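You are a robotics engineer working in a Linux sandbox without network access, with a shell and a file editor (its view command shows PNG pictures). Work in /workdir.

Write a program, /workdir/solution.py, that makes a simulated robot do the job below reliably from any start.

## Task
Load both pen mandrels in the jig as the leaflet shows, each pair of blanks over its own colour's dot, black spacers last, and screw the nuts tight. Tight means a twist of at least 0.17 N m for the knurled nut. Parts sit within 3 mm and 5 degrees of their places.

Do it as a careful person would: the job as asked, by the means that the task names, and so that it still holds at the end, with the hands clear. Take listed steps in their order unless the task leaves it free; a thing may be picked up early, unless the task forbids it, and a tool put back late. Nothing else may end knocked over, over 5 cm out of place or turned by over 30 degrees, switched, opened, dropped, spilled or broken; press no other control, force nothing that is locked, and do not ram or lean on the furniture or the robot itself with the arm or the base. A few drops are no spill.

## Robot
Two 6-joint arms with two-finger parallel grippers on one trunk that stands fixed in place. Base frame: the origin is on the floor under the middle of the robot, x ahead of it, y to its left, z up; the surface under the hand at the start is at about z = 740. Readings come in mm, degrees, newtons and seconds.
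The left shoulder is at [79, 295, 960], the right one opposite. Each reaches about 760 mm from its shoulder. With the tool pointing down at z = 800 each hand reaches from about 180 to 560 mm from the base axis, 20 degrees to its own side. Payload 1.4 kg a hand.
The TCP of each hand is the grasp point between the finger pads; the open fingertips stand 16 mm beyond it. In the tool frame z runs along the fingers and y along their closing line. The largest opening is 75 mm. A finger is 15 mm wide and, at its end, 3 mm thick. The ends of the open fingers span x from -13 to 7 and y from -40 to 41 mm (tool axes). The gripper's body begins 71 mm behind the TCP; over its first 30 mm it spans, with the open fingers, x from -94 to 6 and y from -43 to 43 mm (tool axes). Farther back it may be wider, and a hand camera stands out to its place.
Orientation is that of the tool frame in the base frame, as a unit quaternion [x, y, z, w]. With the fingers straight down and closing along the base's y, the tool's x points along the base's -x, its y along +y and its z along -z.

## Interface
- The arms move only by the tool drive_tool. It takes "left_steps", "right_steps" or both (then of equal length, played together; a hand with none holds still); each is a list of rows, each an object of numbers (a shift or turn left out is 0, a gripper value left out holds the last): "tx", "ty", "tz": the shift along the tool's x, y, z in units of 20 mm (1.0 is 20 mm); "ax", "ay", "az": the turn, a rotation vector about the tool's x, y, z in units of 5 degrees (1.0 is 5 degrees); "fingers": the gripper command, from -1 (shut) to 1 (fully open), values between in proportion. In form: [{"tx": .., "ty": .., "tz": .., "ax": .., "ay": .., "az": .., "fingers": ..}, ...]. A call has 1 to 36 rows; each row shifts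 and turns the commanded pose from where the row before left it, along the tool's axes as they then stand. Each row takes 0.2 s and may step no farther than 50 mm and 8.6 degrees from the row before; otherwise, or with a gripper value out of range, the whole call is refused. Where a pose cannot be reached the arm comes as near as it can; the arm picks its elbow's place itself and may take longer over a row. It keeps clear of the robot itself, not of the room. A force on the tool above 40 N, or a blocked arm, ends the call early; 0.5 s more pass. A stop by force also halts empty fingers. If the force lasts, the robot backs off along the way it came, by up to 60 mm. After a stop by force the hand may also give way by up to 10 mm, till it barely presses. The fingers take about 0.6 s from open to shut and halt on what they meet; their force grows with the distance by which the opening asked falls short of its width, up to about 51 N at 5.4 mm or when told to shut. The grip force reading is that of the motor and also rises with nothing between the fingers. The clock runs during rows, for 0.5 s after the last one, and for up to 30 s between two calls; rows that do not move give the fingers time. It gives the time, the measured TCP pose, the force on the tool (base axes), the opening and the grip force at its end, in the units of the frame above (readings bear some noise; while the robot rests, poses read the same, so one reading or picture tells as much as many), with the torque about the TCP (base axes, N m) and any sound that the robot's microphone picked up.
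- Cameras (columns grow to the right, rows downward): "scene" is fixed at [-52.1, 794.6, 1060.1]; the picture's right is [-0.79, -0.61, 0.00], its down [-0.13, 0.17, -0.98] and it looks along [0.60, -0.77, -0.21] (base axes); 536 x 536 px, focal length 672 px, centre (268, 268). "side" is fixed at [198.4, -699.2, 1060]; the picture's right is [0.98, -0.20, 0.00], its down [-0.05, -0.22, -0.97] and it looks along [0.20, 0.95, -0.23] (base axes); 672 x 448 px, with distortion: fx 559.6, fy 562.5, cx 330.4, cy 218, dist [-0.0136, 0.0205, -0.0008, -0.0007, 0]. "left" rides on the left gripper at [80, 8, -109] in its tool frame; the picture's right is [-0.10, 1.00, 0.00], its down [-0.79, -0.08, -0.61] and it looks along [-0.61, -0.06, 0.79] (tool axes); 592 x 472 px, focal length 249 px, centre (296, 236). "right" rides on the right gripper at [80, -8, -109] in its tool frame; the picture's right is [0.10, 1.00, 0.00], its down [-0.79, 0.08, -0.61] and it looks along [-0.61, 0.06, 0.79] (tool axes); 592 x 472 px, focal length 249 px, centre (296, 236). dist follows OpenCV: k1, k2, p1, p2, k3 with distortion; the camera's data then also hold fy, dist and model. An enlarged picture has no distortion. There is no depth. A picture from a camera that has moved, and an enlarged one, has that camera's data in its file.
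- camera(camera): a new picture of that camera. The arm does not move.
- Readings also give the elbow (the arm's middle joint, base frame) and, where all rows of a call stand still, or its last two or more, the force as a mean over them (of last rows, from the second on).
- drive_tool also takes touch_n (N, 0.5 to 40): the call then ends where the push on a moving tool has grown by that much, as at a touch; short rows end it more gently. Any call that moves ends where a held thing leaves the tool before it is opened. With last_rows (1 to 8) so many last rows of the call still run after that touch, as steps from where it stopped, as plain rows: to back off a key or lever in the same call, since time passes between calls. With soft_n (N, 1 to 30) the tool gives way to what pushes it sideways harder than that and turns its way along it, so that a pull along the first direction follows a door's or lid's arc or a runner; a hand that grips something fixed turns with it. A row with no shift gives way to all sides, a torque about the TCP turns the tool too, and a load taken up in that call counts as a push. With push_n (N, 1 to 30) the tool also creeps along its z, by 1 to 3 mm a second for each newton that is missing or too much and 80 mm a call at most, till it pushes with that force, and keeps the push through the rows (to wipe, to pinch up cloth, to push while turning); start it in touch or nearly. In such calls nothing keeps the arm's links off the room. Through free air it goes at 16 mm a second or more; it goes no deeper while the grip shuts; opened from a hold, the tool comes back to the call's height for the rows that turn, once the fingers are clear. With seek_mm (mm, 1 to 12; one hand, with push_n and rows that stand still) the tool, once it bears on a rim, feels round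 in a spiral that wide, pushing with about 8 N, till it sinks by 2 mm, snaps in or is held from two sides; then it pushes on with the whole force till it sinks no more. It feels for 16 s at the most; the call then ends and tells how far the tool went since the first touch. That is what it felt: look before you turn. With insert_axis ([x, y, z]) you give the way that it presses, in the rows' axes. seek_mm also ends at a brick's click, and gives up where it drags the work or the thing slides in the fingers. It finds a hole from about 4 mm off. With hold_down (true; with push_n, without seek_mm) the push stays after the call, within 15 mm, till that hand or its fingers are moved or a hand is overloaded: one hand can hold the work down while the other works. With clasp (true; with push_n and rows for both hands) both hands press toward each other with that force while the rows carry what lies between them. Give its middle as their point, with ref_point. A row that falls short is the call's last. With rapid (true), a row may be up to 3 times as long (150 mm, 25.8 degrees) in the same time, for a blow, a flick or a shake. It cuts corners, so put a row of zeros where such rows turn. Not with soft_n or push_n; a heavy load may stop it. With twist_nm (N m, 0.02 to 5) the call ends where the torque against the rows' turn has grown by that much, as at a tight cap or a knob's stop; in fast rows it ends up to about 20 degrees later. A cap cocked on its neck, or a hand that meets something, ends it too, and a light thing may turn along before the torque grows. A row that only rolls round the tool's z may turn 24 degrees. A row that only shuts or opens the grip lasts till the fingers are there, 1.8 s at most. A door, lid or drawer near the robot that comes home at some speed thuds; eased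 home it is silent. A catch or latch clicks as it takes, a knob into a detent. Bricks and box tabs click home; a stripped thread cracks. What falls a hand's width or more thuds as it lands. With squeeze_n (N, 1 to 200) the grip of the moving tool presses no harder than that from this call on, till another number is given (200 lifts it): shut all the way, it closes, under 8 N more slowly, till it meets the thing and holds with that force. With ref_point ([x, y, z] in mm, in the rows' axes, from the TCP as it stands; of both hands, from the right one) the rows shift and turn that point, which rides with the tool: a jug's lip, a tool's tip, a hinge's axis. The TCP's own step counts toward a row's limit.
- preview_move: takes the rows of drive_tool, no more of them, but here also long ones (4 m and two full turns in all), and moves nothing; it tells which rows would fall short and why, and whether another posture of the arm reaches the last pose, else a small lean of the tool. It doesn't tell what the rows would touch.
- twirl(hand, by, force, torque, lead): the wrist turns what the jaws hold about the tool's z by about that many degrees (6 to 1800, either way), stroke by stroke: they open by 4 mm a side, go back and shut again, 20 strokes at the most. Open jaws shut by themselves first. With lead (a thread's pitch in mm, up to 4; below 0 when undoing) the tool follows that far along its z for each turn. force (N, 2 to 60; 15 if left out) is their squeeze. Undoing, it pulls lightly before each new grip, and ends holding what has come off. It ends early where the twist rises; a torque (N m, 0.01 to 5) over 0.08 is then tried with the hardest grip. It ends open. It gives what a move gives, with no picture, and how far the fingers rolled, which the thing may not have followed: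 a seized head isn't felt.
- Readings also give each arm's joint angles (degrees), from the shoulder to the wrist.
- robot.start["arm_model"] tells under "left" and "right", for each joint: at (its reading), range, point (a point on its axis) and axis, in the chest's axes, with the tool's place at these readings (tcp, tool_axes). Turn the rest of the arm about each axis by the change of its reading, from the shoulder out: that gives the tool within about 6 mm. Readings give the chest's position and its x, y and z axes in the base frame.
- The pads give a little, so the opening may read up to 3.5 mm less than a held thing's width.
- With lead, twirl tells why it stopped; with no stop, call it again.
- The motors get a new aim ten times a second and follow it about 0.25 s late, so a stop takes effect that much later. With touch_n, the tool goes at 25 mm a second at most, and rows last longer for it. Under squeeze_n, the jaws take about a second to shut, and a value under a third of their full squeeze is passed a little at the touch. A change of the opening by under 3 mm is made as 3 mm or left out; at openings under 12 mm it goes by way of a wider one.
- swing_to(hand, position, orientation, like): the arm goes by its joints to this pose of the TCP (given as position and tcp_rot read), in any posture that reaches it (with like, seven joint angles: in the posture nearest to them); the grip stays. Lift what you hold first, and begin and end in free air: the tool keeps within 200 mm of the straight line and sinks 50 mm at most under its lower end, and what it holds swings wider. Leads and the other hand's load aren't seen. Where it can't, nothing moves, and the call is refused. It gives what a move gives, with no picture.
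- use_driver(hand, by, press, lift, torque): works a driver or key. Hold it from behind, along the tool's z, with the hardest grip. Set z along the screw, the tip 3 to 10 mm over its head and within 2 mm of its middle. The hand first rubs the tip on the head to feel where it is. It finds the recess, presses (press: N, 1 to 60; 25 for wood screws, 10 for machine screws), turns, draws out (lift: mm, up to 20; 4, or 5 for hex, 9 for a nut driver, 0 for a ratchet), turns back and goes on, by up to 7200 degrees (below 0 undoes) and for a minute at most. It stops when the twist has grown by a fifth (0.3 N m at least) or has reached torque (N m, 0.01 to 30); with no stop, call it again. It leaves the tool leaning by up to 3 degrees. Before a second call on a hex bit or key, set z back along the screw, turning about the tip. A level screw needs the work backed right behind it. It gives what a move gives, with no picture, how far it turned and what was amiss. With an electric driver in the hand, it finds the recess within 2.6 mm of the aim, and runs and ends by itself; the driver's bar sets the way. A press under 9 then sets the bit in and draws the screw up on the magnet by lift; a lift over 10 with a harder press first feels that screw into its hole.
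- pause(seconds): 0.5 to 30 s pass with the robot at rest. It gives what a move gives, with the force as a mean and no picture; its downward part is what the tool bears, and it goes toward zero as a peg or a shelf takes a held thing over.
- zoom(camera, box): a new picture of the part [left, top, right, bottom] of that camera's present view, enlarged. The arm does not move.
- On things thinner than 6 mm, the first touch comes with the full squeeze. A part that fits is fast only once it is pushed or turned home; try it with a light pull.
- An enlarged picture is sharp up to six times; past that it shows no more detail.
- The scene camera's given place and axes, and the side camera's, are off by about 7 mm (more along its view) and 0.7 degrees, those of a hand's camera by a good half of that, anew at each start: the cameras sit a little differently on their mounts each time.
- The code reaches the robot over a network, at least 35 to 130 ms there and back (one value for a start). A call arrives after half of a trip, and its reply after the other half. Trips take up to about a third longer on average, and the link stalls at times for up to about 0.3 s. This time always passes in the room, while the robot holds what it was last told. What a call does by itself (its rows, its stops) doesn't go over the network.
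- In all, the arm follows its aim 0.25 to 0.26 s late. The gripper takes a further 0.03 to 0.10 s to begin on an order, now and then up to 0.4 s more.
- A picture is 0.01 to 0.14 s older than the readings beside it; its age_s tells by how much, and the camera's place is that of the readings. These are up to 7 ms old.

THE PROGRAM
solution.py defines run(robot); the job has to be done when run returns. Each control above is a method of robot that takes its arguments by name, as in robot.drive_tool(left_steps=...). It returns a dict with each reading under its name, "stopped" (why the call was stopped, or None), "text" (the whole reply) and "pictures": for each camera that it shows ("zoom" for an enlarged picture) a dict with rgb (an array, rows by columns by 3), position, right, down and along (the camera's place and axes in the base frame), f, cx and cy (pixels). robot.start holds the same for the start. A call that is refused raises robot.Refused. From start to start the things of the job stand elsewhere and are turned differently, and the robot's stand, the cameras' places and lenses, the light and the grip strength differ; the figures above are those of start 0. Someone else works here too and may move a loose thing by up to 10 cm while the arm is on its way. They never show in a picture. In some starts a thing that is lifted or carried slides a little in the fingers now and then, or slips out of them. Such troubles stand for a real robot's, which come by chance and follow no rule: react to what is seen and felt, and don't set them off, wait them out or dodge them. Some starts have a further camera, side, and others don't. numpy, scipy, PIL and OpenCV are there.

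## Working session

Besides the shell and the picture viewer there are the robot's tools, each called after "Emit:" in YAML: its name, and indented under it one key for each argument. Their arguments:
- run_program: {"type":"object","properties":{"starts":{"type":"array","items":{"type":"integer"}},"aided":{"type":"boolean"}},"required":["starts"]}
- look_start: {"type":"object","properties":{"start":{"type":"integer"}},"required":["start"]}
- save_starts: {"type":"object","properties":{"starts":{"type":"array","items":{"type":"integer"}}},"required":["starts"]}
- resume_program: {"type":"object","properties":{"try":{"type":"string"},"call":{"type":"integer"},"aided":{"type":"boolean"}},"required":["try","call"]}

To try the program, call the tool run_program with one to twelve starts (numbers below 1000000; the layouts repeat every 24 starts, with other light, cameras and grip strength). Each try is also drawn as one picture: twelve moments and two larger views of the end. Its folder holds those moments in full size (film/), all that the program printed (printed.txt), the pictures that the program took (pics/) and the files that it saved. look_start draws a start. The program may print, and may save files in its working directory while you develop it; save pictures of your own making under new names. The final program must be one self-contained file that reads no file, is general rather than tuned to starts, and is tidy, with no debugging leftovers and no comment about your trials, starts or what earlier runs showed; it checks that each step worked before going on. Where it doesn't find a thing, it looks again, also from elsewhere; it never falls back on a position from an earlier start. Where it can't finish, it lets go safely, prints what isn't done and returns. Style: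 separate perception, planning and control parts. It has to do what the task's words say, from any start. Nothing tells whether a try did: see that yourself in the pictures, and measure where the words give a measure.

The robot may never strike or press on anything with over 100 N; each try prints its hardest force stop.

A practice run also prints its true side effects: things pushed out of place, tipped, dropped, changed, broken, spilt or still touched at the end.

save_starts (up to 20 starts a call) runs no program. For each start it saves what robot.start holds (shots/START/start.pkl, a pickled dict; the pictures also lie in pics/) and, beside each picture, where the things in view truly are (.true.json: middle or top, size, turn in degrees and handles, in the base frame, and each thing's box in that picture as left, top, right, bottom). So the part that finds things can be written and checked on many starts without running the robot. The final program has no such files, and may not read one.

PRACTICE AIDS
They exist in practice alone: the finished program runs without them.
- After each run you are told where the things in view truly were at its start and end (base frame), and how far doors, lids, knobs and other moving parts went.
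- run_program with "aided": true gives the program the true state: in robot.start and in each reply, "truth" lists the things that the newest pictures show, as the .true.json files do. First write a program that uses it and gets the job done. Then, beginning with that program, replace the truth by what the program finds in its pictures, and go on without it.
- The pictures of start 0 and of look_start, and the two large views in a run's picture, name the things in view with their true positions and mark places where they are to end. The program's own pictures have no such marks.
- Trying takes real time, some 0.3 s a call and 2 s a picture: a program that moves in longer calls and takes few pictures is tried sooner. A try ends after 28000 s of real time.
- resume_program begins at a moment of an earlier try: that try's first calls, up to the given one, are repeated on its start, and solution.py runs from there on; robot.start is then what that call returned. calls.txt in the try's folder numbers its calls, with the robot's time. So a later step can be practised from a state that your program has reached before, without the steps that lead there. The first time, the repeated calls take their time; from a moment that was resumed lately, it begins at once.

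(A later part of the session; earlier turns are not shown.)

Emit:
run_program:
  starts: [152,153,154,155,156,157,158,160,163,165,166,167]

```text
start 152: the program ran to its end; ended at 2008 s after 1042 calls; force stops 0; side effects: none; picture: runs/071_start152/film.png
truly, at the start (base frame, mm): pen mandrel middle [486.0, 300.0, 871.0], turned -90.0 degrees; steel bushing middle [415.0, -154.0, 745.0], turned 14.0 degrees; purple pen blank middle [299.0, 263.0, 765.0], turned 109.0 degrees; brass bushing middle [389.0, -201.0, 746.0], turned 128.0 degrees; purple pen blank middle [367.0, 84.0, 765.0], turned -121.0 degrees; steel bushing middle [574.0, 25.0, 745.0], turned 9.0 degrees; black spacer middle [296.0, -88.0, 748.0], turned 74.0 degrees; pen mandrel middle [554.0, 300.0, 871.0], turned -90.0 degrees; steel bushing middle [311.0, 155.0, 745.0], turned -104.0 degrees; yellow pen blank middle [508.0, 229.0, 765.0], turned 141.0 degrees; brass bushing middle [271.0, 113.0, 746.0], turned 21.0 degrees; yellow pen blank middle [456.0, 208.0, 765.0], turned 169.0 degrees; steel bushing middle [429.0, -66.0, 745.0], turned 129.0 degrees; black spacer middle [568.0, 125.0, 748.0], turned 112.0 degrees; knurled nut middle [498.0, -192.0, 745.0], turned -93.0 degrees; knurled nut middle [453.0, -125.0, 745.0], turned 83.0 degrees
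truly, at the end (base frame, mm): pen mandrel middle [490.0, 105.0, 871.0], turned -94.0 degrees; steel bushing middle [490.0, -5.0, 829.0], turned 22.0 degrees; purple pen blank middle [490.0, 105.0, 922.0], turned 175.0 degrees; brass bushing middle [490.0, -5.0, 891.0], turned 138.0 degrees; purple pen blank middle [490.0, 105.0, 860.0], turned -95.0 degrees; steel bushing middle [490.0, 105.0, 829.0], turned 53.0 degrees; black spacer middle [490.0, 105.0, 966.0], turned 102.0 degrees; pen mandrel middle [490.0, -5.0, 871.0], turned -154.0 degrees; steel bushing middle [490.0, 105.0, 952.0], turned -76.0 degrees; yellow pen blank middle [490.0, -5.0, 860.0], turned -179.0 degrees; brass bushing middle [490.0, 105.0, 891.0], turned 62.0 degrees; yellow pen blank middle [490.0, -5.0, 922.0], turned 179.0 degrees; steel bushing middle [490.0, -5.0, 952.0], turned 115.0 degrees; black spacer middle [490.0, -5.0, 966.0], turned 167.0 degrees; knurled nut middle [490.0, -5.0, 979.0], turned -70.0 degrees; knurled nut middle [490.0, 105.0, 979.0], turned 116.0 degrees
Both mandrels are loaded and their nuts are tight.
calls 1042 setbacks 0 t 2008 real 1913 [8, 8] [True, True]

start 153: the program ran to its end; ended at 2229 s after 1099 calls; force stops 0; side effects: none; picture: runs/071_start153/film.png
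truly, at the start (base frame, mm): pen mandrel middle [486.0, 200.0, 871.0], turned -90.0 degrees; steel bushing middle [600.0, -50.0, 745.0], turned -65.0 degrees; purple pen blank middle [630.0, 288.0, 765.0], turned -79.0 degrees; brass bushing middle [530.0, -274.0, 746.0], turned -96.0 degrees; purple pen blank middle [320.0, 12.0, 765.0], turned 105.0 degrees; steel bushing middle [344.0, -29.0, 745.0], turned 119.0 degrees; black spacer middle [323.0, -230.0, 748.0], turned 116.0 degrees; pen mandrel middle [554.0, 200.0, 871.0], turned -90.0 degrees; steel bushing middle [295.0, -193.0, 745.0], turned 23.0 degrees; yellow pen blank middle [289.0, 149.0, 765.0], turned -87.0 degrees; brass bushing middle [408.0, 60.0, 746.0], turned 108.0 degrees; yellow pen blank middle [391.0, 246.0, 765.0], turned 153.0 degrees; steel bushing middle [373.0, -72.0, 745.0], turned 36.0 degrees; black spacer middle [561.0, 21.0, 748.0], turned -34.0 degrees; knurled nut middle [379.0, -139.0, 745.0], turned 88.0 degrees; knurled nut middle [675.0, -243.0, 745.0], turned -64.0 degrees
truly, at the end (base frame, mm): pen mandrel middle [490.0, 5.0, 871.0], turned -93.0 degrees; steel bushing middle [490.0, 5.0, 829.0], turned -56.0 degrees; purple pen blank middle [490.0, 5.0, 922.0], turned -92.0 degrees; brass bushing middle [490.0, 5.0, 891.0], turned -77.0 degrees; purple pen blank middle [490.0, 5.0, 860.0], turned 178.0 degrees; steel bushing middle [490.0, 5.0, 952.0], turned 121.0 degrees; black spacer middle [490.0, -105.0, 966.0], turned 84.0 degrees; pen mandrel middle [490.0, -105.0, 871.0], turned -153.0 degrees; steel bushing middle [490.0, -105.0, 952.0], turned -44.0 degrees; yellow pen blank middle [490.0, -105.0, 860.0], turned -180.0 degrees; brass bushing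 middle [490.0, -105.0, 891.0], turned 76.0 degrees; yellow pen blank middle [490.0, -105.0, 922.0], turned 89.0 degrees; steel bushing middle [490.0, -105.0, 829.0], turned 18.0 degrees; black spacer middle [490.0, 5.0, 966.0], turned -71.0 degrees; knurled nut middle [490.0, -105.0, 979.0], turned 88.0 degrees; knurled nut middle [490.0, 5.0, 979.0], turned -69.0 degrees
Both mandrels are loaded and their nuts are tight.
calls 1099 setbacks 1 t 2229 real 2067 [8, 8] [True, True]

start 154: the program ran to its end; ended at 2133 s after 1095 calls; force stops 0; side effects: none; picture: runs/071_start154/film.png
truly, at the start (base frame, mm): pen mandrel middle [536.0, 300.0, 871.0], turned -90.0 degrees; steel bushing middle [412.0, -55.0, 745.0], turned 156.0 degrees; purple pen blank middle [391.0, 221.0, 765.0], turned -135.0 degrees; brass bushing middle [491.0, -121.0, 746.0], turned -13.0 degrees; purple pen blank middle [439.0, 342.0, 765.0], turned 117.0 degrees; steel bushing middle [397.0, -133.0, 745.0], turned -35.0 degrees; black spacer middle [458.0, -78.0, 748.0], turned -97.0 degrees; pen mandrel middle [604.0, 300.0, 871.0], turned -90.0 degrees; steel bushing middle [415.0, -17.0, 745.0], turned 154.0 degrees; yellow pen blank middle [381.0, 106.0, 765.0], turned -117.0 degrees; brass bushing middle [362.0, -123.0, 746.0], turned 67.0 degrees; yellow pen blank middle [377.0, 312.0, 765.0], turned -174.0 degrees; steel bushing middle [603.0, -93.0, 745.0], turned -145.0 degrees; black spacer middle [631.0, 54.0, 748.0], turned 119.0 degrees; knurled nut middle [434.0, -210.0, 745.0], turned -6.0 degrees; knurled nut middle [548.0, 211.0, 745.0], turned -123.0 degrees
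truly, at the end (base frame, mm): pen mandrel middle [540.0, 105.0, 871.0], turned -94.0 degrees; steel bushing middle [540.0, -5.0, 829.0], turned 167.0 degrees; purple pen blank middle [540.0, 105.0, 860.0], turned -92.0 degrees; brass bushing middle [540.0, -5.0, 891.0], turned -17.0 degrees; purple pen blank middle [540.0, 105.0, 922.0], turned 88.0 degrees; steel bushing middle [540.0, 105.0, 952.0], turned -8.0 degrees; black spacer middle [540.0, -5.0, 966.0], turned -84.0 degrees; pen mandrel middle [540.0, -5.0, 871.0], turned -154.0 degrees; steel bushing middle [540.0, 105.0, 829.0], turned 170.0 degrees; yellow pen blank middle [540.0, -5.0, 860.0], turned -90.0 degrees; brass bushing middle [540.0, 105.0, 891.0], turned 84.0 degrees; yellow pen blank middle [540.0, -5.0, 922.0], turned -172.0 degrees; steel bushing middle [540.0, -5.0, 952.0], turned -128.0 degrees; black spacer middle [540.0, 105.0, 966.0], turned 153.0 degrees; knurled nut middle [540.0, -5.0, 979.0], turned -19.0 degrees; knurled nut middle [540.0, 105.0, 979.0], turned -158.0 degrees
Both mandrels are loaded and their nuts are tight.
calls 1095 setbacks 0 t 2133 real 2012 [8, 8] [True, True]

start 155: the program ran to its end; ended at 2202 s after 1062 calls; force stops 0; side effects: none; picture: runs/071_start155/film.png
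truly, at the start (base frame, mm): pen mandrel middle [436.0, 250.0, 871.0], turned -90.0 degrees; steel bushing middle [569.0, -19.0, 745.0], turned -83.0 degrees; purple pen blank middle [304.0, -138.0, 765.0], turned -109.0 degrees; brass bushing middle [232.0, -175.0, 746.0], turned -163.0 degrees; purple pen blank middle [504.0, 359.0, 765.0], turned 124.0 degrees; steel bushing middle [344.0, -231.0, 745.0], turned -106.0 degrees; black spacer middle [402.0, -216.0, 748.0], turned -76.0 degrees; pen mandrel middle [504.0, 250.0, 871.0], turned -90.0 degrees; steel bushing middle [360.0, 213.0, 745.0], turned -87.0 degrees; yellow pen blank middle [576.0, 324.0, 765.0], turned 21.0 degrees; brass bushing middle [330.0, -75.0, 746.0], turned 177.0 degrees; yellow pen blank middle [321.0, -16.0, 765.0], turned -30.0 degrees; steel bushing middle [490.0, -196.0, 745.0], turned 123.0 degrees; black spacer middle [531.0, -67.0, 748.0], turned -29.0 degrees; knurled nut middle [368.0, -122.0, 745.0], turned -87.0 degrees; knurled nut middle [595.0, -115.0, 745.0], turned -150.0 degrees
truly, at the end (base frame, mm): pen mandrel middle [440.0, 55.0, 871.0], turned -94.0 degrees; steel bushing middle [440.0, 55.0, 952.0], turned -116.0 degrees; purple pen blank middle [440.0, 55.0, 860.0], turned 0.0 degrees; brass bushing middle [440.0, -55.0, 891.0], turned -43.0 degrees; purple pen blank middle [440.0, 55.0, 922.0], turned 87.0 degrees; steel bushing middle [440.0, -55.0, 952.0], turned -115.0 degrees; black spacer middle [440.0, -55.0, 966.0], turned -66.0 degrees; pen mandrel middle [440.0, -55.0, 871.0], turned -154.0 degrees; steel bushing middle [440.0, 55.0, 829.0], turned -99.0 degrees; yellow pen blank middle [440.0, -55.0, 922.0], turned 88.0 degrees; brass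 bushing middle [440.0, 55.0, 891.0], turned -159.0 degrees; yellow pen blank middle [440.0, -55.0, 860.0], turned -92.0 degrees; steel bushing middle [440.0, -55.0, 829.0], turned 148.0 degrees; black spacer middle [440.0, 55.0, 966.0], turned -75.0 degrees; knurled nut middle [440.0, -55.0, 979.0], turned 61.0 degrees; knurled nut middle [440.0, 55.0, 979.0], turned -145.0 degrees
Both mandrels are loaded and their nuts are tight.
calls 1062 setbacks 2 t 2202 real 2111 [8, 8] [True, True]

start 156: the program ran to its end; ended at 1844 s after 933 calls; force stops 0; side effects: none; picture: runs/071_start156/film.png
truly, at the start (base frame, mm): pen mandrel middle [436.0, 300.0, 871.0], turned -90.0 degrees; steel bushing middle [527.0, -157.0, 745.0], turned -134.0 degrees; purple pen blank middle [513.0, 191.0, 765.0], turned 94.0 degrees; brass bushing middle [574.0, -197.0, 746.0], turned 177.0 degrees; purple pen blank middle [582.0, 308.0, 765.0], turned -44.0 degrees; steel bushing middle [352.0, -192.0, 745.0], turned 113.0 degrees; black spacer middle [271.0, -55.0, 748.0], turned 129.0 degrees; pen mandrel middle [504.0, 300.0, 871.0], turned -90.0 degrees; steel bushing middle [557.0, 49.0, 745.0], turned 160.0 degrees; yellow pen blank middle [351.0, 98.0, 765.0], turned -129.0 degrees; brass bushing middle [558.0, 16.0, 746.0], turned 98.0 degrees; yellow pen blank middle [604.0, 253.0, 765.0], turned 179.0 degrees; steel bushing middle [243.0, 175.0, 745.0], turned 110.0 degrees; black spacer middle [264.0, 71.0, 748.0], turned -33.0 degrees; knurled nut middle [275.0, -187.0, 745.0], turned -4.0 degrees; knurled nut middle [401.0, -119.0, 745.0], turned -2.0 degrees
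truly, at the end (base frame, mm): pen mandrel middle [440.0, -5.0, 871.0], turned -154.0 degrees; steel bushing middle [440.0, -5.0, 829.0], turned -121.0 degrees; purple pen blank middle [440.0, 105.0, 860.0], turned 88.0 degrees; brass bushing middle [440.0, -5.0, 891.0], turned -160.0 degrees; purple pen blank middle [440.0, 105.0, 922.0], turned -2.0 degrees; steel bushing middle [440.0, 105.0, 829.0], turned 157.0 degrees; black spacer middle [440.0, -5.0, 966.0], turned 148.0 degrees; pen mandrel middle [440.0, 105.0, 871.0], turned -94.0 degrees; steel bushing middle [440.0, 105.0, 952.0], turned -152.0 degrees; yellow pen blank middle [440.0, -5.0, 860.0], turned 179.0 degrees; brass bushing middle [440.0, 105.0, 891.0], turned 84.0 degrees; yellow pen blank middle [440.0, -5.0, 922.0], turned 177.0 degrees; steel bushing middle [440.0, -5.0, 952.0], turned 63.0 degrees; black spacer middle [440.0, 105.0, 966.0], turned 6.0 degrees; knurled nut middle [440.0, 105.0, 979.0], turned 53.0 degrees; knurled nut middle [440.0, -5.0, 979.0], turned 2.0 degrees
Both mandrels are loaded and their nuts are tight.
calls 933 setbacks 0 t 1844 real 1788 [8, 8] [True, True]

start 157: the program ran to its end; ended at 2089 s after 1035 calls; force stops 0; side effects: none; picture: runs/071_start157/film.png
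truly, at the start (base frame, mm): pen mandrel middle [436.0, 300.0, 871.0], turned -90.0 degrees; steel bushing middle [566.0, -8.0, 745.0], turned 2.0 degrees; purple pen blank middle [285.0, 242.0, 765.0], turned -133.0 degrees; brass bushing middle [355.0, -44.0, 746.0], turned -125.0 degrees; purple pen blank middle [230.0, 118.0, 765.0], turned 77.0 degrees; steel bushing middle [507.0, 19.0, 745.0], turned -53.0 degrees; black spacer middle [380.0, -225.0, 748.0], turned -82.0 degrees; pen mandrel middle [504.0, 300.0, 871.0], turned -90.0 degrees; steel bushing middle [302.0, -51.0, 745.0], turned -30.0 degrees; yellow pen blank middle [409.0, 192.0, 765.0], turned -66.0 degrees; brass bushing middle [289.0, 48.0, 746.0], turned 29.0 degrees; yellow pen blank middle [463.0, 211.0, 765.0], turned -138.0 degrees; steel bushing middle [416.0, -73.0, 745.0], turned -161.0 degrees; black spacer middle [338.0, 98.0, 748.0], turned 34.0 degrees; knurled nut middle [267.0, 2.0, 745.0], turned -86.0 degrees; knurled nut middle [605.0, -70.0, 745.0], turned -130.0 degrees
truly, at the end (base frame, mm): pen mandrel middle [440.0, -5.0, 870.0], turned -154.0 degrees; steel bushing middle [440.0, 105.0, 952.0], turned 5.0 degrees; purple pen blank middle [440.0, 105.0, 922.0], turned -92.0 degrees; brass bushing middle [440.0, -5.0, 891.0], turned -121.0 degrees; purple pen blank middle [440.0, 105.0, 860.0], turned 177.0 degrees; black spacer middle [440.0, -5.0, 966.0], turned -61.0 degrees; pen mandrel middle [440.0, 105.0, 870.0], turned -94.0 degrees; steel bushing middle [440.0, 105.0, 829.0], turned -25.0 degrees; yellow pen blank middle [440.0, -5.0, 860.0], turned -1.0 degrees; brass bushing middle [440.0, 105.0, 891.0], turned 43.0 degrees; yellow pen blank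 middle [440.0, -5.0, 922.0], turned -91.0 degrees; steel bushing middle [440.0, -5.0, 952.0], turned -173.0 degrees; black spacer middle [440.0, 105.0, 966.0], turned 31.0 degrees; knurled nut middle [440.0, 105.0, 979.0], turned -42.0 degrees; knurled nut middle [440.0, -5.0, 979.0], turned -124.0 degrees; wooden apple middle [300.0, 660.0, 769.0], turned 90.0 degrees
Both mandrels are loaded and their nuts are tight.
calls 1035 setbacks 1 t 2089 real 2046 [8, 8] [True, True]

start 158: the program ran to its end; ended at 2333 s after 1201 calls; force stops 0; side effects: none; picture: runs/071_start158/film.png
truly, at the start (base frame, mm): pen mandrel middle [536.0, 300.0, 871.0], turned -90.0 degrees; steel bushing middle [619.0, -21.0, 745.0], turned -111.0 degrees; purple pen blank middle [389.0, 99.0, 765.0], turned -148.0 degrees; brass bushing middle [446.0, 132.0, 746.0], turned -156.0 degrees; purple pen blank middle [634.0, 128.0, 765.0], turned -169.0 degrees; steel bushing middle [449.0, 97.0, 745.0], turned 26.0 degrees; black spacer middle [384.0, -14.0, 748.0], turned -54.0 degrees; pen mandrel middle [604.0, 300.0, 871.0], turned -90.0 degrees; steel bushing middle [728.0, -180.0, 745.0], turned 34.0 degrees; yellow pen blank middle [438.0, 172.0, 765.0], turned -139.0 degrees; brass bushing middle [679.0, 67.0, 746.0], turned 155.0 degrees; yellow pen blank middle [661.0, 186.0, 765.0], turned -139.0 degrees; steel bushing middle [477.0, -166.0, 745.0], turned -174.0 degrees; black spacer middle [449.0, 247.0, 748.0], turned -73.0 degrees; knurled nut middle [360.0, -196.0, 745.0], turned -163.0 degrees; knurled nut middle [439.0, 24.0, 745.0], turned 132.0 degrees
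truly, at the end (base frame, mm): pen mandrel middle [540.0, 105.0, 871.0], turned -93.0 degrees; steel bushing middle [540.0, -5.0, 952.0], turned -111.0 degrees; purple pen blank middle [540.0, 105.0, 860.0], turned -93.0 degrees; brass bushing middle [540.0, 105.0, 891.0], turned -162.0 degrees; purple pen blank middle [540.0, 105.0, 922.0], turned -92.0 degrees; steel bushing middle [540.0, 105.0, 829.0], turned 46.0 degrees; black spacer middle [540.0, -5.0, 966.0], turned -73.0 degrees; pen mandrel middle [540.0, -5.0, 870.0], turned -153.0 degrees; steel bushing middle [540.0, 105.0, 952.0], turned 72.0 degrees; yellow pen blank middle [540.0, -5.0, 860.0], turned 179.0 degrees; brass bushing middle [540.0, -5.0, 891.0], turned -177.0 degrees; yellow pen blank middle [540.0, -5.0, 922.0], turned -180.0 degrees; steel bushing middle [540.0, -5.0, 829.0], turned -180.0 degrees; black spacer middle [540.0, 105.0, 966.0], turned -102.0 degrees; knurled nut middle [540.0, -5.0, 979.0], turned 160.0 degrees; knurled nut middle [540.0, 105.0, 979.0], turned 131.0 degrees
Both mandrels are loaded and their nuts are tight.
calls 1201 setbacks 1 t 2333 real 2139 [8, 8] [True, True]

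start 160: the program ran to its end; ended at 2043 s after 1035 calls; force stops 0; side effects: none; picture: runs/071_start160/film.png
truly, at the start (base frame, mm): pen mandrel middle [536.0, 350.0, 871.0], turned -90.0 degrees; steel bushing middle [380.0, -158.0, 745.0], turned 168.0 degrees; purple pen blank middle [404.0, 316.0, 765.0], turned -145.0 degrees; brass bushing middle [399.0, 95.0, 746.0], turned 40.0 degrees; purple pen blank middle [632.0, 152.0, 765.0], turned -136.0 degrees; steel bushing middle [410.0, 230.0, 745.0], turned 142.0 degrees; black spacer middle [449.0, 122.0, 748.0], turned 68.0 degrees; pen mandrel middle [604.0, 350.0, 871.0], turned -90.0 degrees; steel bushing middle [553.0, -23.0, 745.0], turned 70.0 degrees; yellow pen blank middle [625.0, 253.0, 765.0], turned 120.0 degrees; brass bushing middle [434.0, 5.0, 746.0], turned 107.0 degrees; yellow pen blank middle [476.0, 195.0, 765.0], turned -175.0 degrees; steel bushing middle [632.0, -96.0, 745.0], turned -82.0 degrees; black spacer middle [539.0, 208.0, 748.0], turned -32.0 degrees; knurled nut middle [380.0, 7.0, 745.0], turned 127.0 degrees; knurled nut middle [449.0, -110.0, 745.0], turned -55.0 degrees
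truly, at the end (base frame, mm): pen mandrel middle [540.0, 155.0, 871.0], turned -94.0 degrees; steel bushing middle [540.0, 46.0, 829.0], turned -172.0 degrees; purple pen blank middle [540.0, 155.0, 860.0], turned 176.0 degrees; brass bushing middle [540.0, 155.0, 891.0], turned 52.0 degrees; purple pen blank middle [540.0, 155.0, 922.0], turned -95.0 degrees; steel bushing middle [540.0, 155.0, 829.0], turned 139.0 degrees; black spacer middle [540.0, 155.0, 966.0], turned 65.0 degrees; pen mandrel middle [540.0, 45.0, 871.0], turned -154.0 degrees; steel bushing middle [540.0, 155.0, 952.0], turned 47.0 degrees; yellow pen blank middle [540.0, 45.0, 922.0], turned 87.0 degrees; brass bushing middle [540.0, 45.0, 891.0], turned 104.0 degrees; yellow pen blank middle [540.0, 45.0, 860.0], turned 178.0 degrees; steel bushing middle [540.0, 45.0, 952.0], turned -47.0 degrees; black spacer middle [540.0, 46.0, 966.0], turned 2.0 degrees; knurled nut middle [540.0, 155.0, 979.0], turned 137.0 degrees; knurled nut middle [540.0, 45.0, 979.0], turned -64.0 degrees
Both mandrels are loaded and their nuts are tight.
calls 1035 setbacks 0 t 2042 real 1970 [8, 8] [True, True]

start 163: the program ran to its end; ended at 2018 s after 1044 calls; force stops 0; side effects: none; picture: runs/071_start163/film.png
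truly, at the start (base frame, mm): pen mandrel middle [536.0, 250.0, 871.0], turned -90.0 degrees; steel bushing middle [433.0, 16.0, 745.0], turned 22.0 degrees; purple pen blank middle [617.0, 148.0, 765.0], turned 13.0 degrees; brass bushing middle [538.0, -262.0, 746.0], turned 131.0 degrees; purple pen blank middle [407.0, 162.0, 765.0], turned -59.0 degrees; steel bushing middle [396.0, -272.0, 745.0], turned -28.0 degrees; black spacer middle [344.0, -224.0, 748.0], turned -47.0 degrees; pen mandrel middle [604.0, 250.0, 871.0], turned -90.0 degrees; steel bushing middle [436.0, 99.0, 745.0], turned 171.0 degrees; yellow pen blank middle [543.0, 168.0, 765.0], turned -63.0 degrees; brass bushing middle [478.0, -149.0, 746.0], turned 177.0 degrees; yellow pen blank middle [334.0, 227.0, 765.0], turned 168.0 degrees; steel bushing middle [435.0, -75.0, 745.0], turned -168.0 degrees; black spacer middle [638.0, -67.0, 748.0], turned 158.0 degrees; knurled nut middle [376.0, -14.0, 745.0], turned 62.0 degrees; knurled nut middle [484.0, -204.0, 745.0], turned -107.0 degrees
truly, at the end (base frame, mm): pen mandrel middle [540.0, 55.0, 870.0], turned -94.0 degrees; steel bushing middle [540.0, -55.0, 952.0], turned 20.0 degrees; purple pen blank middle [540.0, 55.0, 922.0], turned 7.0 degrees; brass bushing middle [540.0, -55.0, 891.0], turned 158.0 degrees; purple pen blank middle [540.0, 55.0, 860.0], turned -3.0 degrees; steel bushing middle [540.0, -55.0, 829.0], turned 3.0 degrees; black spacer middle [540.0, -55.0, 966.0], turned -22.0 degrees; pen mandrel middle [540.0, -55.0, 870.0], turned -153.0 degrees; steel bushing middle [540.0, 55.0, 952.0], turned 168.0 degrees; yellow pen blank middle [540.0, -55.0, 922.0], turned -180.0 degrees; brass bushing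 middle [540.0, 55.0, 891.0], turned -178.0 degrees; yellow pen blank middle [540.0, -55.0, 860.0], turned 91.0 degrees; steel bushing middle [540.0, 55.0, 829.0], turned -154.0 degrees; black spacer middle [540.0, 55.0, 966.0], turned -159.0 degrees; knurled nut middle [540.0, 55.0, 979.0], turned 74.0 degrees; knurled nut middle [540.0, -55.0, 979.0], turned -118.0 degrees
Both mandrels are loaded and their nuts are tight.
calls 1044 setbacks 1 t 2018 real 1988 [8, 8] [True, True]

start 165: the program ran to its end; ended at 2094 s after 1028 calls; force stops 0; side effects: none; picture: runs/071_start165/film.png
truly, at the start (base frame, mm): pen mandrel middle [436.0, 300.0, 871.0], turned -90.0 degrees; steel bushing middle [432.0, -157.0, 745.0], turned -42.0 degrees; purple pen blank middle [570.0, 11.0, 765.0], turned -150.0 degrees; brass bushing middle [360.0, -122.0, 746.0], turned 167.0 degrees; purple pen blank middle [571.0, 63.0, 765.0], turned -169.0 degrees; steel bushing middle [389.0, 236.0, 745.0], turned 164.0 degrees; black spacer middle [368.0, -50.0, 748.0], turned -149.0 degrees; pen mandrel middle [504.0, 300.0, 871.0], turned -90.0 degrees; steel bushing middle [488.0, -83.0, 745.0], turned 105.0 degrees; yellow pen blank middle [531.0, 71.0, 765.0], turned -141.0 degrees; brass bushing middle [331.0, 114.0, 746.0], turned -61.0 degrees; yellow pen blank middle [300.0, 33.0, 765.0], turned -54.0 degrees; steel bushing middle [545.0, -36.0, 745.0], turned 13.0 degrees; black spacer middle [272.0, -45.0, 748.0], turned -60.0 degrees; knurled nut middle [328.0, -165.0, 745.0], turned -24.0 degrees; knurled nut middle [223.0, -229.0, 745.0], turned 112.0 degrees
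truly, at the end (base frame, mm): pen mandrel middle [440.0, -5.0, 871.0], turned -154.0 degrees; steel bushing middle [440.0, -5.0, 829.0], turned -25.0 degrees; purple pen blank middle [440.0, 105.0, 860.0], turned -3.0 degrees; brass bushing middle [440.0, 105.0, 891.0], turned -162.0 degrees; purple pen blank middle [440.0, 105.0, 922.0], turned -93.0 degrees; steel bushing middle [440.0, 105.0, 829.0], turned 137.0 degrees; black spacer middle [440.0, 106.0, 966.0], turned -157.0 degrees; pen mandrel middle [440.0, 105.0, 870.0], turned -94.0 degrees; steel bushing middle [440.0, -5.0, 952.0], turned 106.0 degrees; yellow pen blank middle [440.0, -5.0, 922.0], turned 88.0 degrees; brass bushing middle [440.0, -5.0, 891.0], turned -68.0 degrees; yellow pen blank middle [440.0, -5.0, 860.0], turned -1.0 degrees; steel bushing middle [440.0, 105.0, 952.0], turned 8.0 degrees; black spacer middle [440.0, -5.0, 966.0], turned -43.0 degrees; knurled nut middle [440.0, 105.0, 979.0], turned 17.0 degrees; knurled nut middle [440.0, -5.0, 979.0], turned 152.0 degrees
Both mandrels are loaded and their nuts are tight.
calls 1028 setbacks 2 t 2093 real 2000 [8, 8] [True, True]

start 166: the program ran to its end; ended at 1988 s after 995 calls; force stops 0; side effects: none; picture: runs/071_start166/film.png
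truly, at the start (base frame, mm): pen mandrel middle [436.0, 300.0, 871.0], turned -90.0 degrees; steel bushing middle [384.0, 160.0, 745.0], turned 86.0 degrees; purple pen blank middle [353.0, 199.0, 765.0], turned 104.0 degrees; brass bushing middle [322.0, -176.0, 746.0], turned -165.0 degrees; purple pen blank middle [344.0, -17.0, 765.0], turned -174.0 degrees; steel bushing middle [348.0, 113.0, 745.0], turned 66.0 degrees; black spacer middle [240.0, -229.0, 748.0], turned 12.0 degrees; pen mandrel middle [504.0, 300.0, 871.0], turned -90.0 degrees; steel bushing middle [429.0, 192.0, 745.0], turned 16.0 degrees; yellow pen blank middle [566.0, 41.0, 765.0], turned 124.0 degrees; brass bushing middle [381.0, -114.0, 746.0], turned -46.0 degrees; yellow pen blank middle [289.0, 247.0, 765.0], turned 23.0 degrees; steel bushing middle [255.0, -69.0, 745.0], turned 49.0 degrees; black spacer middle [527.0, 90.0, 748.0], turned -124.0 degrees; knurled nut middle [325.0, -85.0, 745.0], turned 171.0 degrees; knurled nut middle [442.0, -93.0, 745.0], turned 154.0 degrees
truly, at the end (base frame, mm): pen mandrel middle [440.0, -5.0, 870.0], turned -154.0 degrees; steel bushing middle [440.0, -5.0, 952.0], turned 77.0 degrees; purple pen blank middle [440.0, 105.0, 922.0], turned 88.0 degrees; brass bushing middle [440.0, 105.0, 891.0], turned -151.0 degrees; purple pen blank middle [440.0, 105.0, 860.0], turned -91.0 degrees; steel bushing middle [440.0, 105.0, 829.0], turned 76.0 degrees; black spacer middle [440.0, 105.0, 966.0], turned 46.0 degrees; pen mandrel middle [440.0, 105.0, 871.0], turned -154.0 degrees; steel bushing middle [440.0, 105.0, 952.0], turned -1.0 degrees; yellow pen blank middle [440.0, -5.0, 922.0], turned -3.0 degrees; brass bushing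 middle [440.0, -5.0, 891.0], turned -38.0 degrees; yellow pen blank middle [440.0, -5.0, 860.0], turned 90.0 degrees; steel bushing middle [440.0, -5.0, 829.0], turned 81.0 degrees; black spacer middle [440.0, -5.0, 966.0], turned -70.0 degrees; knurled nut middle [440.0, 105.0, 979.0], turned -147.0 degrees; knurled nut middle [440.0, -5.0, 979.0], turned 156.0 degrees
Both mandrels are loaded and their nuts are tight.
calls 995 setbacks 0 t 1987 real 1910 [8, 8] [True, True]

start 167: the program ran to its end; ended at 2200 s after 1114 calls; force stops 0; side effects: none; picture: runs/071_start167/film.png
truly, at the start (base frame, mm): pen mandrel middle [536.0, 300.0, 871.0], turned -90.0 degrees; steel bushing middle [663.0, -193.0, 745.0], turned -109.0 degrees; purple pen blank middle [561.0, 207.0, 765.0], turned 54.0 degrees; brass bushing middle [389.0, 71.0, 746.0], turned 102.0 degrees; purple pen blank middle [689.0, 116.0, 765.0], turned 57.0 degrees; steel bushing middle [637.0, 99.0, 745.0], turned -63.0 degrees; black spacer middle [464.0, -76.0, 748.0], turned -164.0 degrees; pen mandrel middle [604.0, 300.0, 871.0], turned -90.0 degrees; steel bushing middle [370.0, -109.0, 745.0], turned -176.0 degrees; yellow pen blank middle [446.0, 243.0, 765.0], turned 129.0 degrees; brass bushing middle [423.0, 102.0, 746.0], turned -171.0 degrees; yellow pen blank middle [730.0, 327.0, 765.0], turned 57.0 degrees; steel bushing middle [515.0, -114.0, 745.0], turned -80.0 degrees; black spacer middle [611.0, -64.0, 748.0], turned 12.0 degrees; knurled nut middle [546.0, -232.0, 745.0], turned 117.0 degrees; knurled nut middle [349.0, -19.0, 745.0], turned -94.0 degrees
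truly, at the end (base frame, mm): pen mandrel middle [540.0, 105.0, 870.0], turned -93.0 degrees; steel bushing middle [540.0, 105.0, 952.0], turned -59.0 degrees; purple pen blank middle [540.0, 105.0, 860.0], turned 88.0 degrees; brass bushing middle [540.0, 105.0, 891.0], turned 116.0 degrees; purple pen blank middle [540.0, 105.0, 922.0], turned 87.0 degrees; steel bushing middle [540.0, 105.0, 829.0], turned -49.0 degrees; black spacer middle [540.0, 105.0, 966.0], turned -132.0 degrees; pen mandrel middle [540.0, -5.0, 871.0], turned -153.0 degrees; steel bushing middle [540.0, -5.0, 829.0], turned -177.0 degrees; yellow pen blank middle [540.0, -5.0, 922.0], turned 177.0 degrees; brass bushing middle [540.0, -5.0, 891.0], turned -177.0 degrees; yellow pen blank middle [540.0, -5.0, 860.0], turned 89.0 degrees; steel bushing middle [540.0, -5.0, 952.0], turned -80.0 degrees; black spacer middle [540.0, -5.0, 966.0], turned -4.0 degrees; knurled nut middle [540.0, -5.0, 979.0], turned 118.0 degrees; knurled nut middle [540.0, 105.0, 979.0], turned -79.0 degrees
Both mandrels are loaded and their nuts are tight.
calls 1114 setbacks 0 t 2200 real 2064 [8, 8] [True, True]
```

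```bash
cd /workdir; cp -r src /tmp/src_071; for s in 154 163; do echo == $s; grep -E 'squared|seated.*yaw|^  > |lowered|wrench' runs/071_start$s/detail.txt | cut -c1-140 | tail -36; done
```

```text
== 154
   lowered 154 of 156 [-1.6 -0.7 -2.3]
   seated 0.98 [ 2.83 -0.54  0.8 ] yaw 3
  > brass [ 373. -108.] l tilt 45 lean 0.0 askew 0.0 az 310.0 340.0 cost 4.9 purple call 377 see 93 t 658
   lowered 103 of 105 [-1.1 -0.3 -1. ]
   seated 0.69 [0.68 0.11 0.18] yaw 30
  > brass [ 502. -103.] r tilt 49 lean 0.0 askew 0.0 az 30.0 30.0 cost 6.9 yellow call 403 see 102 t 700
   lowered 102 of 106 [-1.   0.5 -0.7]
   seated 0.60 [-0.03  0.45 -0.67] yaw -0
  > yellow [377. 328.] l tilt 15 lean 0 askew 0 az 0.0 0.0 cost 3.7 [410. 180.] call 443 see 113 t 768
  > purple [439. 359.] l tilt 52 lean 0.0 askew 0.0 az 0.0 0.0 cost 8.6 purple call 463 see 118 t 809
   lowered 91 of 93 [-1.   0.4  0.2]
   seated 0.97 [ 0.97 -0.67  0.48] yaw 4
  > yellow [411. 180.] l tilt 57 lean 0.0 askew 0.0 az 0.0 0.0 cost 9.4 yellow call 498 see 129 t 863
   lowered 92 of 94 [-1.2  0.6 -0.6]
   seated 0.97 [ 1.05 -2.31  0.37] yaw -1
   squared 3.5 tilt 48
  > steel [ 408. -117.] l tilt 45 lean 0.0 askew 0.0 az 310.0 340.0 cost 5.1 purple call 600 see 155 t 1000
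   lowered 42 of 44 [-0.8  0.1  0.7]
   seated 0.52 [ 0.01 -1.34  0.58] yaw 30
  > steel [613. -73.] r tilt 49 lean 0.0 askew 0.0 az 20.0 30.0 cost 8.0 yellow call 632 see 166 t 1048
   lowered 40 of 44 [0.7 2.  1.9]
   seated 0.59 [ 0.99 -0.22 -1.44] yaw 10
  > spacer [430.  61.] l tilt 45 lean 0.0 askew 0.0 az 300.0 340.0 cost 4.9 purple call 665 see 176 t 1101
   lowered 30 of 32 [-0.4  1.   0.4]
   seated 0.63 [-0.58  0.09  0.6 ] yaw 40
  > spacer [467. -61.] l tilt 49 lean 0.0 askew 0.0 az 320.0 330.0 cost 6.2 yellow call 704 see 188 t 1164
   lowered 30 of 32 [-0.6  0.8  0. ]
   seated 0.70 [-0.71  0.45  0.64] yaw 10
  > nut [551. 230.] l tilt 45 lean 0.0 askew 0.0 az 0.0 10.0 cost 5.9 purple call 731 see 198 t 1205
   seated 0.72 [ 0.72 -1.22  0.78] yaw -1
  > screw l 45 30.0 call 778 see 209 t 1279
   wrench idle 0.05 [0.   0.07 0.15 0.16 0.17 0.16 0.21 0.24 0.25 0.22 0.27 0.24 0.29]
  > nut [ 447. -193.] r tilt 49 lean 0.0 askew 0.0 az 20.0 50.0 cost 8.9 yellow call 906 see 217 t 1644
   seated 0.76 [-0.23  0.19 -0.5 ] yaw -1
  > screw l 60 20.0 call 948 see 226 t 1724
   wrench idle 0.04 [0.   0.16 0.14 0.19 0.21 0.22 0.27 0.28 0.27 0.29]
== 163
   seated 0.82 [0.76 0.51 0.81] yaw 5
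  > brass [ 546. -256.] r tilt 45 lean 0.0 askew 0.0 az 0.0 30.0 cost 5.3 yellow call 365 see 128 t 626
   lowered 102 of 106 [-0.5 -0.8 -0.9]
   seated 0.59 [0.66 1.01 0.2 ] yaw 30
  > brass [ 485. -145.] l tilt 45 lean 0.0 askew 0.0 az 320.0 330.0 cost 6.5 purple call 394 see 138 t 669
   lowered 101 of 105 [-0.9  0.3 -0.9]
   seated 0.71 [ 0.16 -0.19 -0.05] yaw 10
  > yellow [544. 173.] l tilt 25 lean 0 askew 0 az 0.0 270.0 cost 4.0 [ 370. -100.] call 425 see 147 t 724
  > yellow [ 374. -100.] r tilt 48 lean 0.0 askew 0.0 az 90.0 0.0 cost 7.1 yellow call 449 see 153 t 766
   lowered 92 of 94 [-1.6  0.1 -1.4]
   seated 0.96 [1.43 0.92 0.19] yaw 5
  > purple [618. 154.] l tilt 39 lean 0 askew 0 az 0.0 270.0 cost 4.9 [ 370. -100.] call 487 see 163 t 833
  > purple [ 373. -101.] l tilt 48 lean 0.0 askew 0.0 az 0.0 0.0 cost 6.9 purple call 512 see 169 t 885
   lowered 91 of 93 [-0.6 -1.  -3. ]
   seated 0.93 [-0.39 -2.12  0.07] yaw 2
  > steel [438. 103.] l tilt 45 lean 0.0 askew 0.0 az 340.0 330.0 cost 5.1 purple call 548 see 179 t 938
   lowered 38 of 44 [-0.9  0.2 -2.8]
   seated 0.62 [-0.48  0.09  0.62] yaw -10
  > steel [475. -35.] r tilt 45 lean 0.0 askew 0.0 az 10.0 30.0 cost 5.6 yellow call 594 see 193 t 1000
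   lowered 38 of 44 [ 0.1 -0.4 -2.6]
   seated 0.50 [ 0.6  -0.46  0.64] yaw 20
  > spacer [ 352. -222.] r tilt 45 lean 0.0 askew 0.0 az 0.0 30.0 cost 5.8 yellow call 633 see 205 t 1061
   lowered 30 of 32 [-0.2 -0.  -0.7]
   seated 0.68 [ 0.1  -0.14  0.12] yaw 30
  > spacer [642. -59.] r tilt 39 lean 10 askew 0.0 az 20.0 30.0 cost 11.6 [430. -80.] call 669 see 216 t 1112
  > spacer [431. -80.] l tilt 45 lean 0.0 askew 0.0 az 300.0 330.0 cost 5.1 purple call 690 see 221 t 1155
   lowered 30 of 32 [-0.4 -0.7  0. ]
   seated 0.70 [-0.99  1.3   0.15] yaw 30
  > nut [380. -10.] l tilt 49 lean 0.0 askew 0.0 az 300.0 0.0 cost 7.1 purple call 722 see 230 t 1210
   seated 0.74 [-0.2  -0.38  0.74] yaw -1
  > screw l 60 30.0 call 759 see 240 t 1268
   wrench idle 0.05 [0.   0.15 0.16 0.19 0.21 0.18 0.26 0.27 0.26 0.27 0.29]
  > nut [ 491. -199.] r tilt 45 lean 0.0 askew 0.0 az 10.0 40.0 cost 7.5 yellow call 871 see 248 t 1603
   seated 0.72 [ 0.53 -1.23  0.76] yaw -1
  > screw r 52 80.0 call 907 see 257 t 1666
   wrench idle 0.02 [ 0.    0.14  0.12  0.09 -0.04  0.05  0.03  0.13  0.21  0.17  0.2   0.21  0.22  0.25  0.22  0.26  0.27  0.31]
```

```bash
cd /workdir; for s in 153 155 157 158 163 165; do echo == $s; grep -B2 -A2 -E 'Trying|^   !' runs/071_start$s/detail.txt | cut -c1-170; done; grep -l Trying runs/071_*/detail.txt
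```

```text
== 153
   stand 0 [ 0.1 -0.3 -0.8] 0.81
  > steel [ 412. -221.] r tilt 45 lean 0.0 askew 0.0 az 60.0 20.0 cost 4.9 yellow call 210 see 48 t 414
   !1 take take take come_from_above look call 218 see 49 gap [20.4, 24.6]
Setback: the steel is not seen where it should be.
   review 2 [('steel', array([ 407., -286.,  746.]), False, 0, 0.83)] []
== 155
   pick [ 0.37 -0.4  -0.51]
   load [-0.6  0.2  0.6] [-0.  0. -0.] 0.79
   !1 deliver thread_part engage carry travel follow glide glide drive send call 374 see 96 gap [0.0, 32.8]
Setback: the left arm was stopped: stopped in row 17 (left hand): the held thing left the tool; the commanded pose is now the measured one.
   review 2 [('brass', array([ 391., -142.,  748.]), True, 148, 0.84)] []
--
   pick [ 1.16 -0.05  0.61]
   load [-0.8  0.6  0. ] [-0.  0.  0.] 0.55
   !2 deliver start_nut engage carry travel follow glide glide drive send call 719 see 235 gap [32.6, 0.2]
Setback: the right arm was stopped: stopped in row 15 (right hand): the held thing left the tool; the commanded pose is now the measured one.
   review 2 [('nut', array([344., -94., 746.]), False, 0, 0.82)] []
== 157
   stand 0 [1.3 0.5 1.5] 0.79
  > steel [309. -53.] l tilt 45 lean 0.0 askew 0.0 az 310.0 320.0 cost 4.9 yellow call 214 see 46 t 425
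   !1 take take take come_from_above look call 218 see 47 gap [24.5, 25.2]
Setback: the steel is not seen where it should be.
   review 2 [('steel', array([333.,  29., 746.]), False, 0, 0.75)] []
== 158
  > steel [604. -28.] r tilt 45 lean 0 askew 0.0 az 70.0 30.0 cost 10.7 [ 430. -100.] call 74 see 0 t 184
   !1 take take take come_from_above look call 81 see 1 gap [75.0, 25.3]
Setback: the steel is not seen where it should be.
   review 2 [('steel', array([666., -40., 746.]), False, 0, 0.76)] []
== 163
   stand 0 [ 1.2  0.5 -0.7] 0.85
  > steel [437.  19.] l tilt 45 lean 0.0 askew 0.0 az 320.0 330.0 cost 5.1 purple call 180 see 39 t 320
   !1 take take take come_from_above look call 184 see 40 gap [25.5, 75.1]
Setback: the steel is not seen where it should be.
   review 2 [('steel', array([475., -35., 746.]), False, 0, 0.89)] []
== 165
   seated 0.66 [-0.55 -0.31  0.82] yaw 20
  > steel [397. 232.] l tilt 45 lean 0.0 askew 0.0 az 0.0 330.0 cost 5.3 purple call 216 see 51 t 418
   !1 take take take come_from_above look call 223 see 52 gap [24.6, 27.4]
Setback: the steel is not seen where it should be.
   review 2 [('steel', array([453., 203., 746.]), False, 0, 0.72)] []
--
   pick [-0.48  0.85 -0.89]
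   load [  1.3  -4.4 -16.5] [-3.3 -4.9  0. ] 0.91
   !2 take take take lift call 481 see 164 gap [30.5, 30.8]
Setback: the yellow slid in the fingers.
  > yellow [538.  67.] l tilt 45 lean 0 askew 0 az 270.0 270.0 cost 13.6 [310.  20.] call 484 see 164 t 882
```

```bash
cd /workdir; cat dev/hooks.py | head -90; cat dev/x_full.py
```

```text
import pickle, os, time, io, glob, traceback, json
from PIL import Image
np.set_printoptions(precision=2,suppress=True,linewidth=200)
class Counter:
    def __init__(s,robot): s.__dict__.update(robot=robot,n=0,start=robot.start,Refused=robot.Refused,t=robot.start['time_s'],truth=robot.start.get('truth'),last=robot.start)
    def __getattr__(s,k):
        f=getattr(s.robot,k)
        def g(*a,**kw):
            s.n+=1; r=f(*a,**kw); s.t=r.get('time_s',s.t)
            if 'left_position' in r:
                s.last=r; h='left' if 'left_steps' in kw or kw.get('hand')=='left' else 'right'; rows=kw.get(h+'_steps',())
                if k!='camera': open('readings.txt','a').write('%d %.1f %s %s n%d %s p%s F%s T%s gap %.1f g %.0f %s %s\n'%(s.n,s.t,k[:5],h[0],len(rows),{a:b for a,b in kw.items() if a in('rapid','twist_nm','squeeze_n','touch_n','soft_n','push_n')} or '',np.round(r[h+'_position'],1),np.round(r[h+'_wrist_force'],0),np.round(r[h+'_torque'],2),r[h+'_finger_gap'],r[h+'_gripper_force'],r.get('stopped') or '',{a:b for a,b in r.items() if not a.startswith(('left','right','chest')) and a not in('text','pictures','time_s','stopped','truth')} or ''))
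            if any('out of reach' in q for q in r) or 'short' in r.get('text',''): open('readings.txt','a').write('TEXT '+r['text'][:900].replace('\n',' | ')+'\n')
            if r.get('truth'): s.truth=r['truth']
            return r
        return g
NAMES=('Fix','Body','View','Shot','Chain','World','Arm','Survey','Job','Transfer','Grip','Stack','Worker','Lookout')
class P(pickle.Pickler):
    def persistent_id(s,o):
        if type(o).__name__=='Counter': return 'robot'
        if type(o).__name__=='function' and o.__name__ in globals(): return o.__name__
        if isinstance(o,type) and o.__name__ in NAMES : return o.__name__
    def reducer_override(s,o):
        if type(o).__name__ in NAMES and not isinstance(o,type):
            import copyreg
            d={k:v for k,v in o.__dict__.items() if k!='edges'}
            if 'rgb' in d: d['rgb']=cv2.imencode('.png',d['rgb'])[1].tobytes()
            return copyreg._reconstructor,(type(o),object,None),d
        return NotImplemented
def dump(o,name):
    with open(name,'wb') as f: P(f).dump(o)
def append(o,name):
    with open(name,'ab') as f: P(f).dump(o)
def each(name):
    with open(name,'rb') as f:
        while f.peek(1):
            o=undump(f)
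            if isinstance(o,list): yield from o
            else: yield o
def undump(name,robot=None):
    class U(pickle.Unpickler):
        def persistent_load(s,k): return robot if k=='robot' else globals()[k]
    def setstate(s,d):
        s.__dict__.update(d)
        if isinstance(s.rgb,bytes): s.rgb=cv2.imdecode(np.frombuffer(s.rgb,np.uint8),-1)
    View.__setstate__=setstate
    return U(open(name,'rb') if isinstance(name,str) else name).load()
VERBOSE=[1]; LOG=[]; SEEN=[0]
def _wrap():
    global locate,find_pinched
    g,t,l,fp=Arm.glide,Arm.tap,locate,find_pinched
    def glide(s,way,*a,**k):
        b=s.joints; g(s,way,*a,**k); LOG.append(('glide',s.side,b,np.array(way),s.aim,s.joints,s.chain.loads(s.joints),s.load.kind if s.load else None,s.bias(s.joints)))
    def tap(s,w):
        b=s.joints; st=s.stiction.copy(); t(s,w); LOG.append(('tap',s.side,b,w,st,s.joints,s.chain.loads(b),s.load.kind if s.load else None,s.bias(s.joints)))
    def loc(body,view,*a,**k): return show(l(body,view,*a,**k),body,view,a,k)
    def pin(body,p,h,view,*a): return show(fp(body,p,h,view,*a),body,view,(p,h,*a),{'pinched':1})
    def show(f,body,view,a,k):
        if os.getcwd().count('/runs/') or os.path.exists('pics'):
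            img=view.rgb.copy()
            for u in view.project(contour(f,view.eye,3)[0]):
                if np.abs(u).max()<1e4: cv2.circle(img,tuple(np.round(u*8).astype(int)),6,(0,255,0),-1,cv2.LINE_AA,3)
            img=np.ascontiguousarray(img[::-1,::-1]); cv2.putText(img,'%s %.2f'%(f.kind,f.score),(5,460),0,.7,(255,0,0),2)
            if VERBOSE[0]: print('  see',SEEN[0]+1,f.kind,f.middle-body.middle,turn_of(f.axes@body.axes.T).round(1),'%.2f'%f.score)
            SEEN[0]+=1; Image.fromarray(img).save('see_%03d.jpg'%SEEN[0],quality=88); v=copy(view); v.forget(); append(('see',SEEN[0],body,f,v,a,k),'sees.pkl')
        return f
    Arm.glide,Arm.tap,locate,find_pinched=glide,tap,loc,pin
_wrap()
def snap(robot,name,cam='scene',box=None):
    p=(robot.zoom(camera=cam,box=box)['pictures']['zoom'] if box else robot.camera(camera=cam)['pictures'][cam]); Image.fromarray(np.asarray(p['rgb'])).save(name+'.png')
def resumed(robot,path):
    """state saved by an earlier try"""
    robot=Counter(robot); return robot,undump('/workdir/runs/'+path,robot)
def draw(view,pts,col=(0,255,0),img=None,k=1):
    img=cv2.resize(view.rgb,None,fx=k,fy=k,interpolation=cv2.INTER_CUBIC) if img is None else img
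    for u in (view.project(pts)+.5)*k-.5:
        if np.abs(u).max()<1e4: cv2.circle(img,tuple(np.round(u*8).astype(int)),6,col,-1,cv2.LINE_AA,3)
    return img
VERBOSE[0]=0
_print=print
def print(*a,**k):
    with open('detail.txt','a') as f: _print(*a,file=f,**k)
    if str(a[0]).startswith(('calls','Traceback','The job','Both')) or 'Error' in str(a[0]): _print(*a,**k)
_take,_screw,_step,_review=Job.take,Worker.screw_down,Job.step,Survey.review
def take(s,T):
    r=T.arm.robot; print('  >',T.body.kind,T.body.at[:2].round(),T.arm.side[0],'tilt',T.grip.tilt,'lean',T.grip.lean,'askew',T.grip.askew,'az',T.taking,T.leaving,'cost %.1f'%T.cost,T.goal.at[:2] if isinstance(T.goal,Body) else T.goal and T.goal.colour,'call',r.n,'see',SEEN[0],'t %.0f'%r.t); _take(s,T)
def screw_down(s,*a):
    r=s.arm.robot; print('  > screw',s.arm.side[0],a[1].tilt,a[2],'call',r.n,'see',SEEN[0],'t %.0f'%r.t); _screw(s,*a)
SETB=[0]
def step(s):
    try: _step(s)
    except (Trouble,Hopeless):
        SETB[0]+=1; r=s.arms[0].robot; print('   !%d'%SETB[0],' '.join(f.name for f in traceback.extract_tb(__import__('sys').exc_info()[2])[2:]),'call',r.n,'see',SEEN[0],'gap',[a.gap for a in s.arms]); snap(r,'setback%d'%SETB[0]); raise
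NSHOT=[0]; _strays=Survey.strays
def strays(s,arm,shot,lost):
    NSHOT[0]+=1; r=_strays(s,arm,shot,lost); append(shot,'review%d.pkl'%SETB[0]); return r
Survey.strays=strays
def review(s,*a):
    NSHOT[0]=0
    try: _review(s,*a)
    finally:
        print('   review',NSHOT[0],[(b.kind,b.middle.round(),bool(b.lying),round(b.yaw),round(float(b.score),2)) for b in s.world.bodies[-1:]],s.world.missing())
Job.take,Worker.screw_down,Job.step,Survey.review=take,screw_down,step,review
_run=run
def run(robot):
    robot=Counter(robot); J=[]; init=Job.__init__; t=time.time()
    def keep(s,*a): J.append(s); init(s,*a)
    Job.__init__=keep
    try: _run(robot)
    except Exception: print(traceback.format_exc()[-900:])
    snap(robot,'end')
    dump(J[0],'job.pkl'); dump([l for l in LOG if l[0]!='see'],'log.pkl')
    print('calls',robot.n,'setbacks',SETB[0],'t %.0f'%robot.t,'real %.0f'%(time.time()-t),[len(s.bodies) for s in J[0].world.stacks],[s.tight for s in J[0].world.stacks])
```

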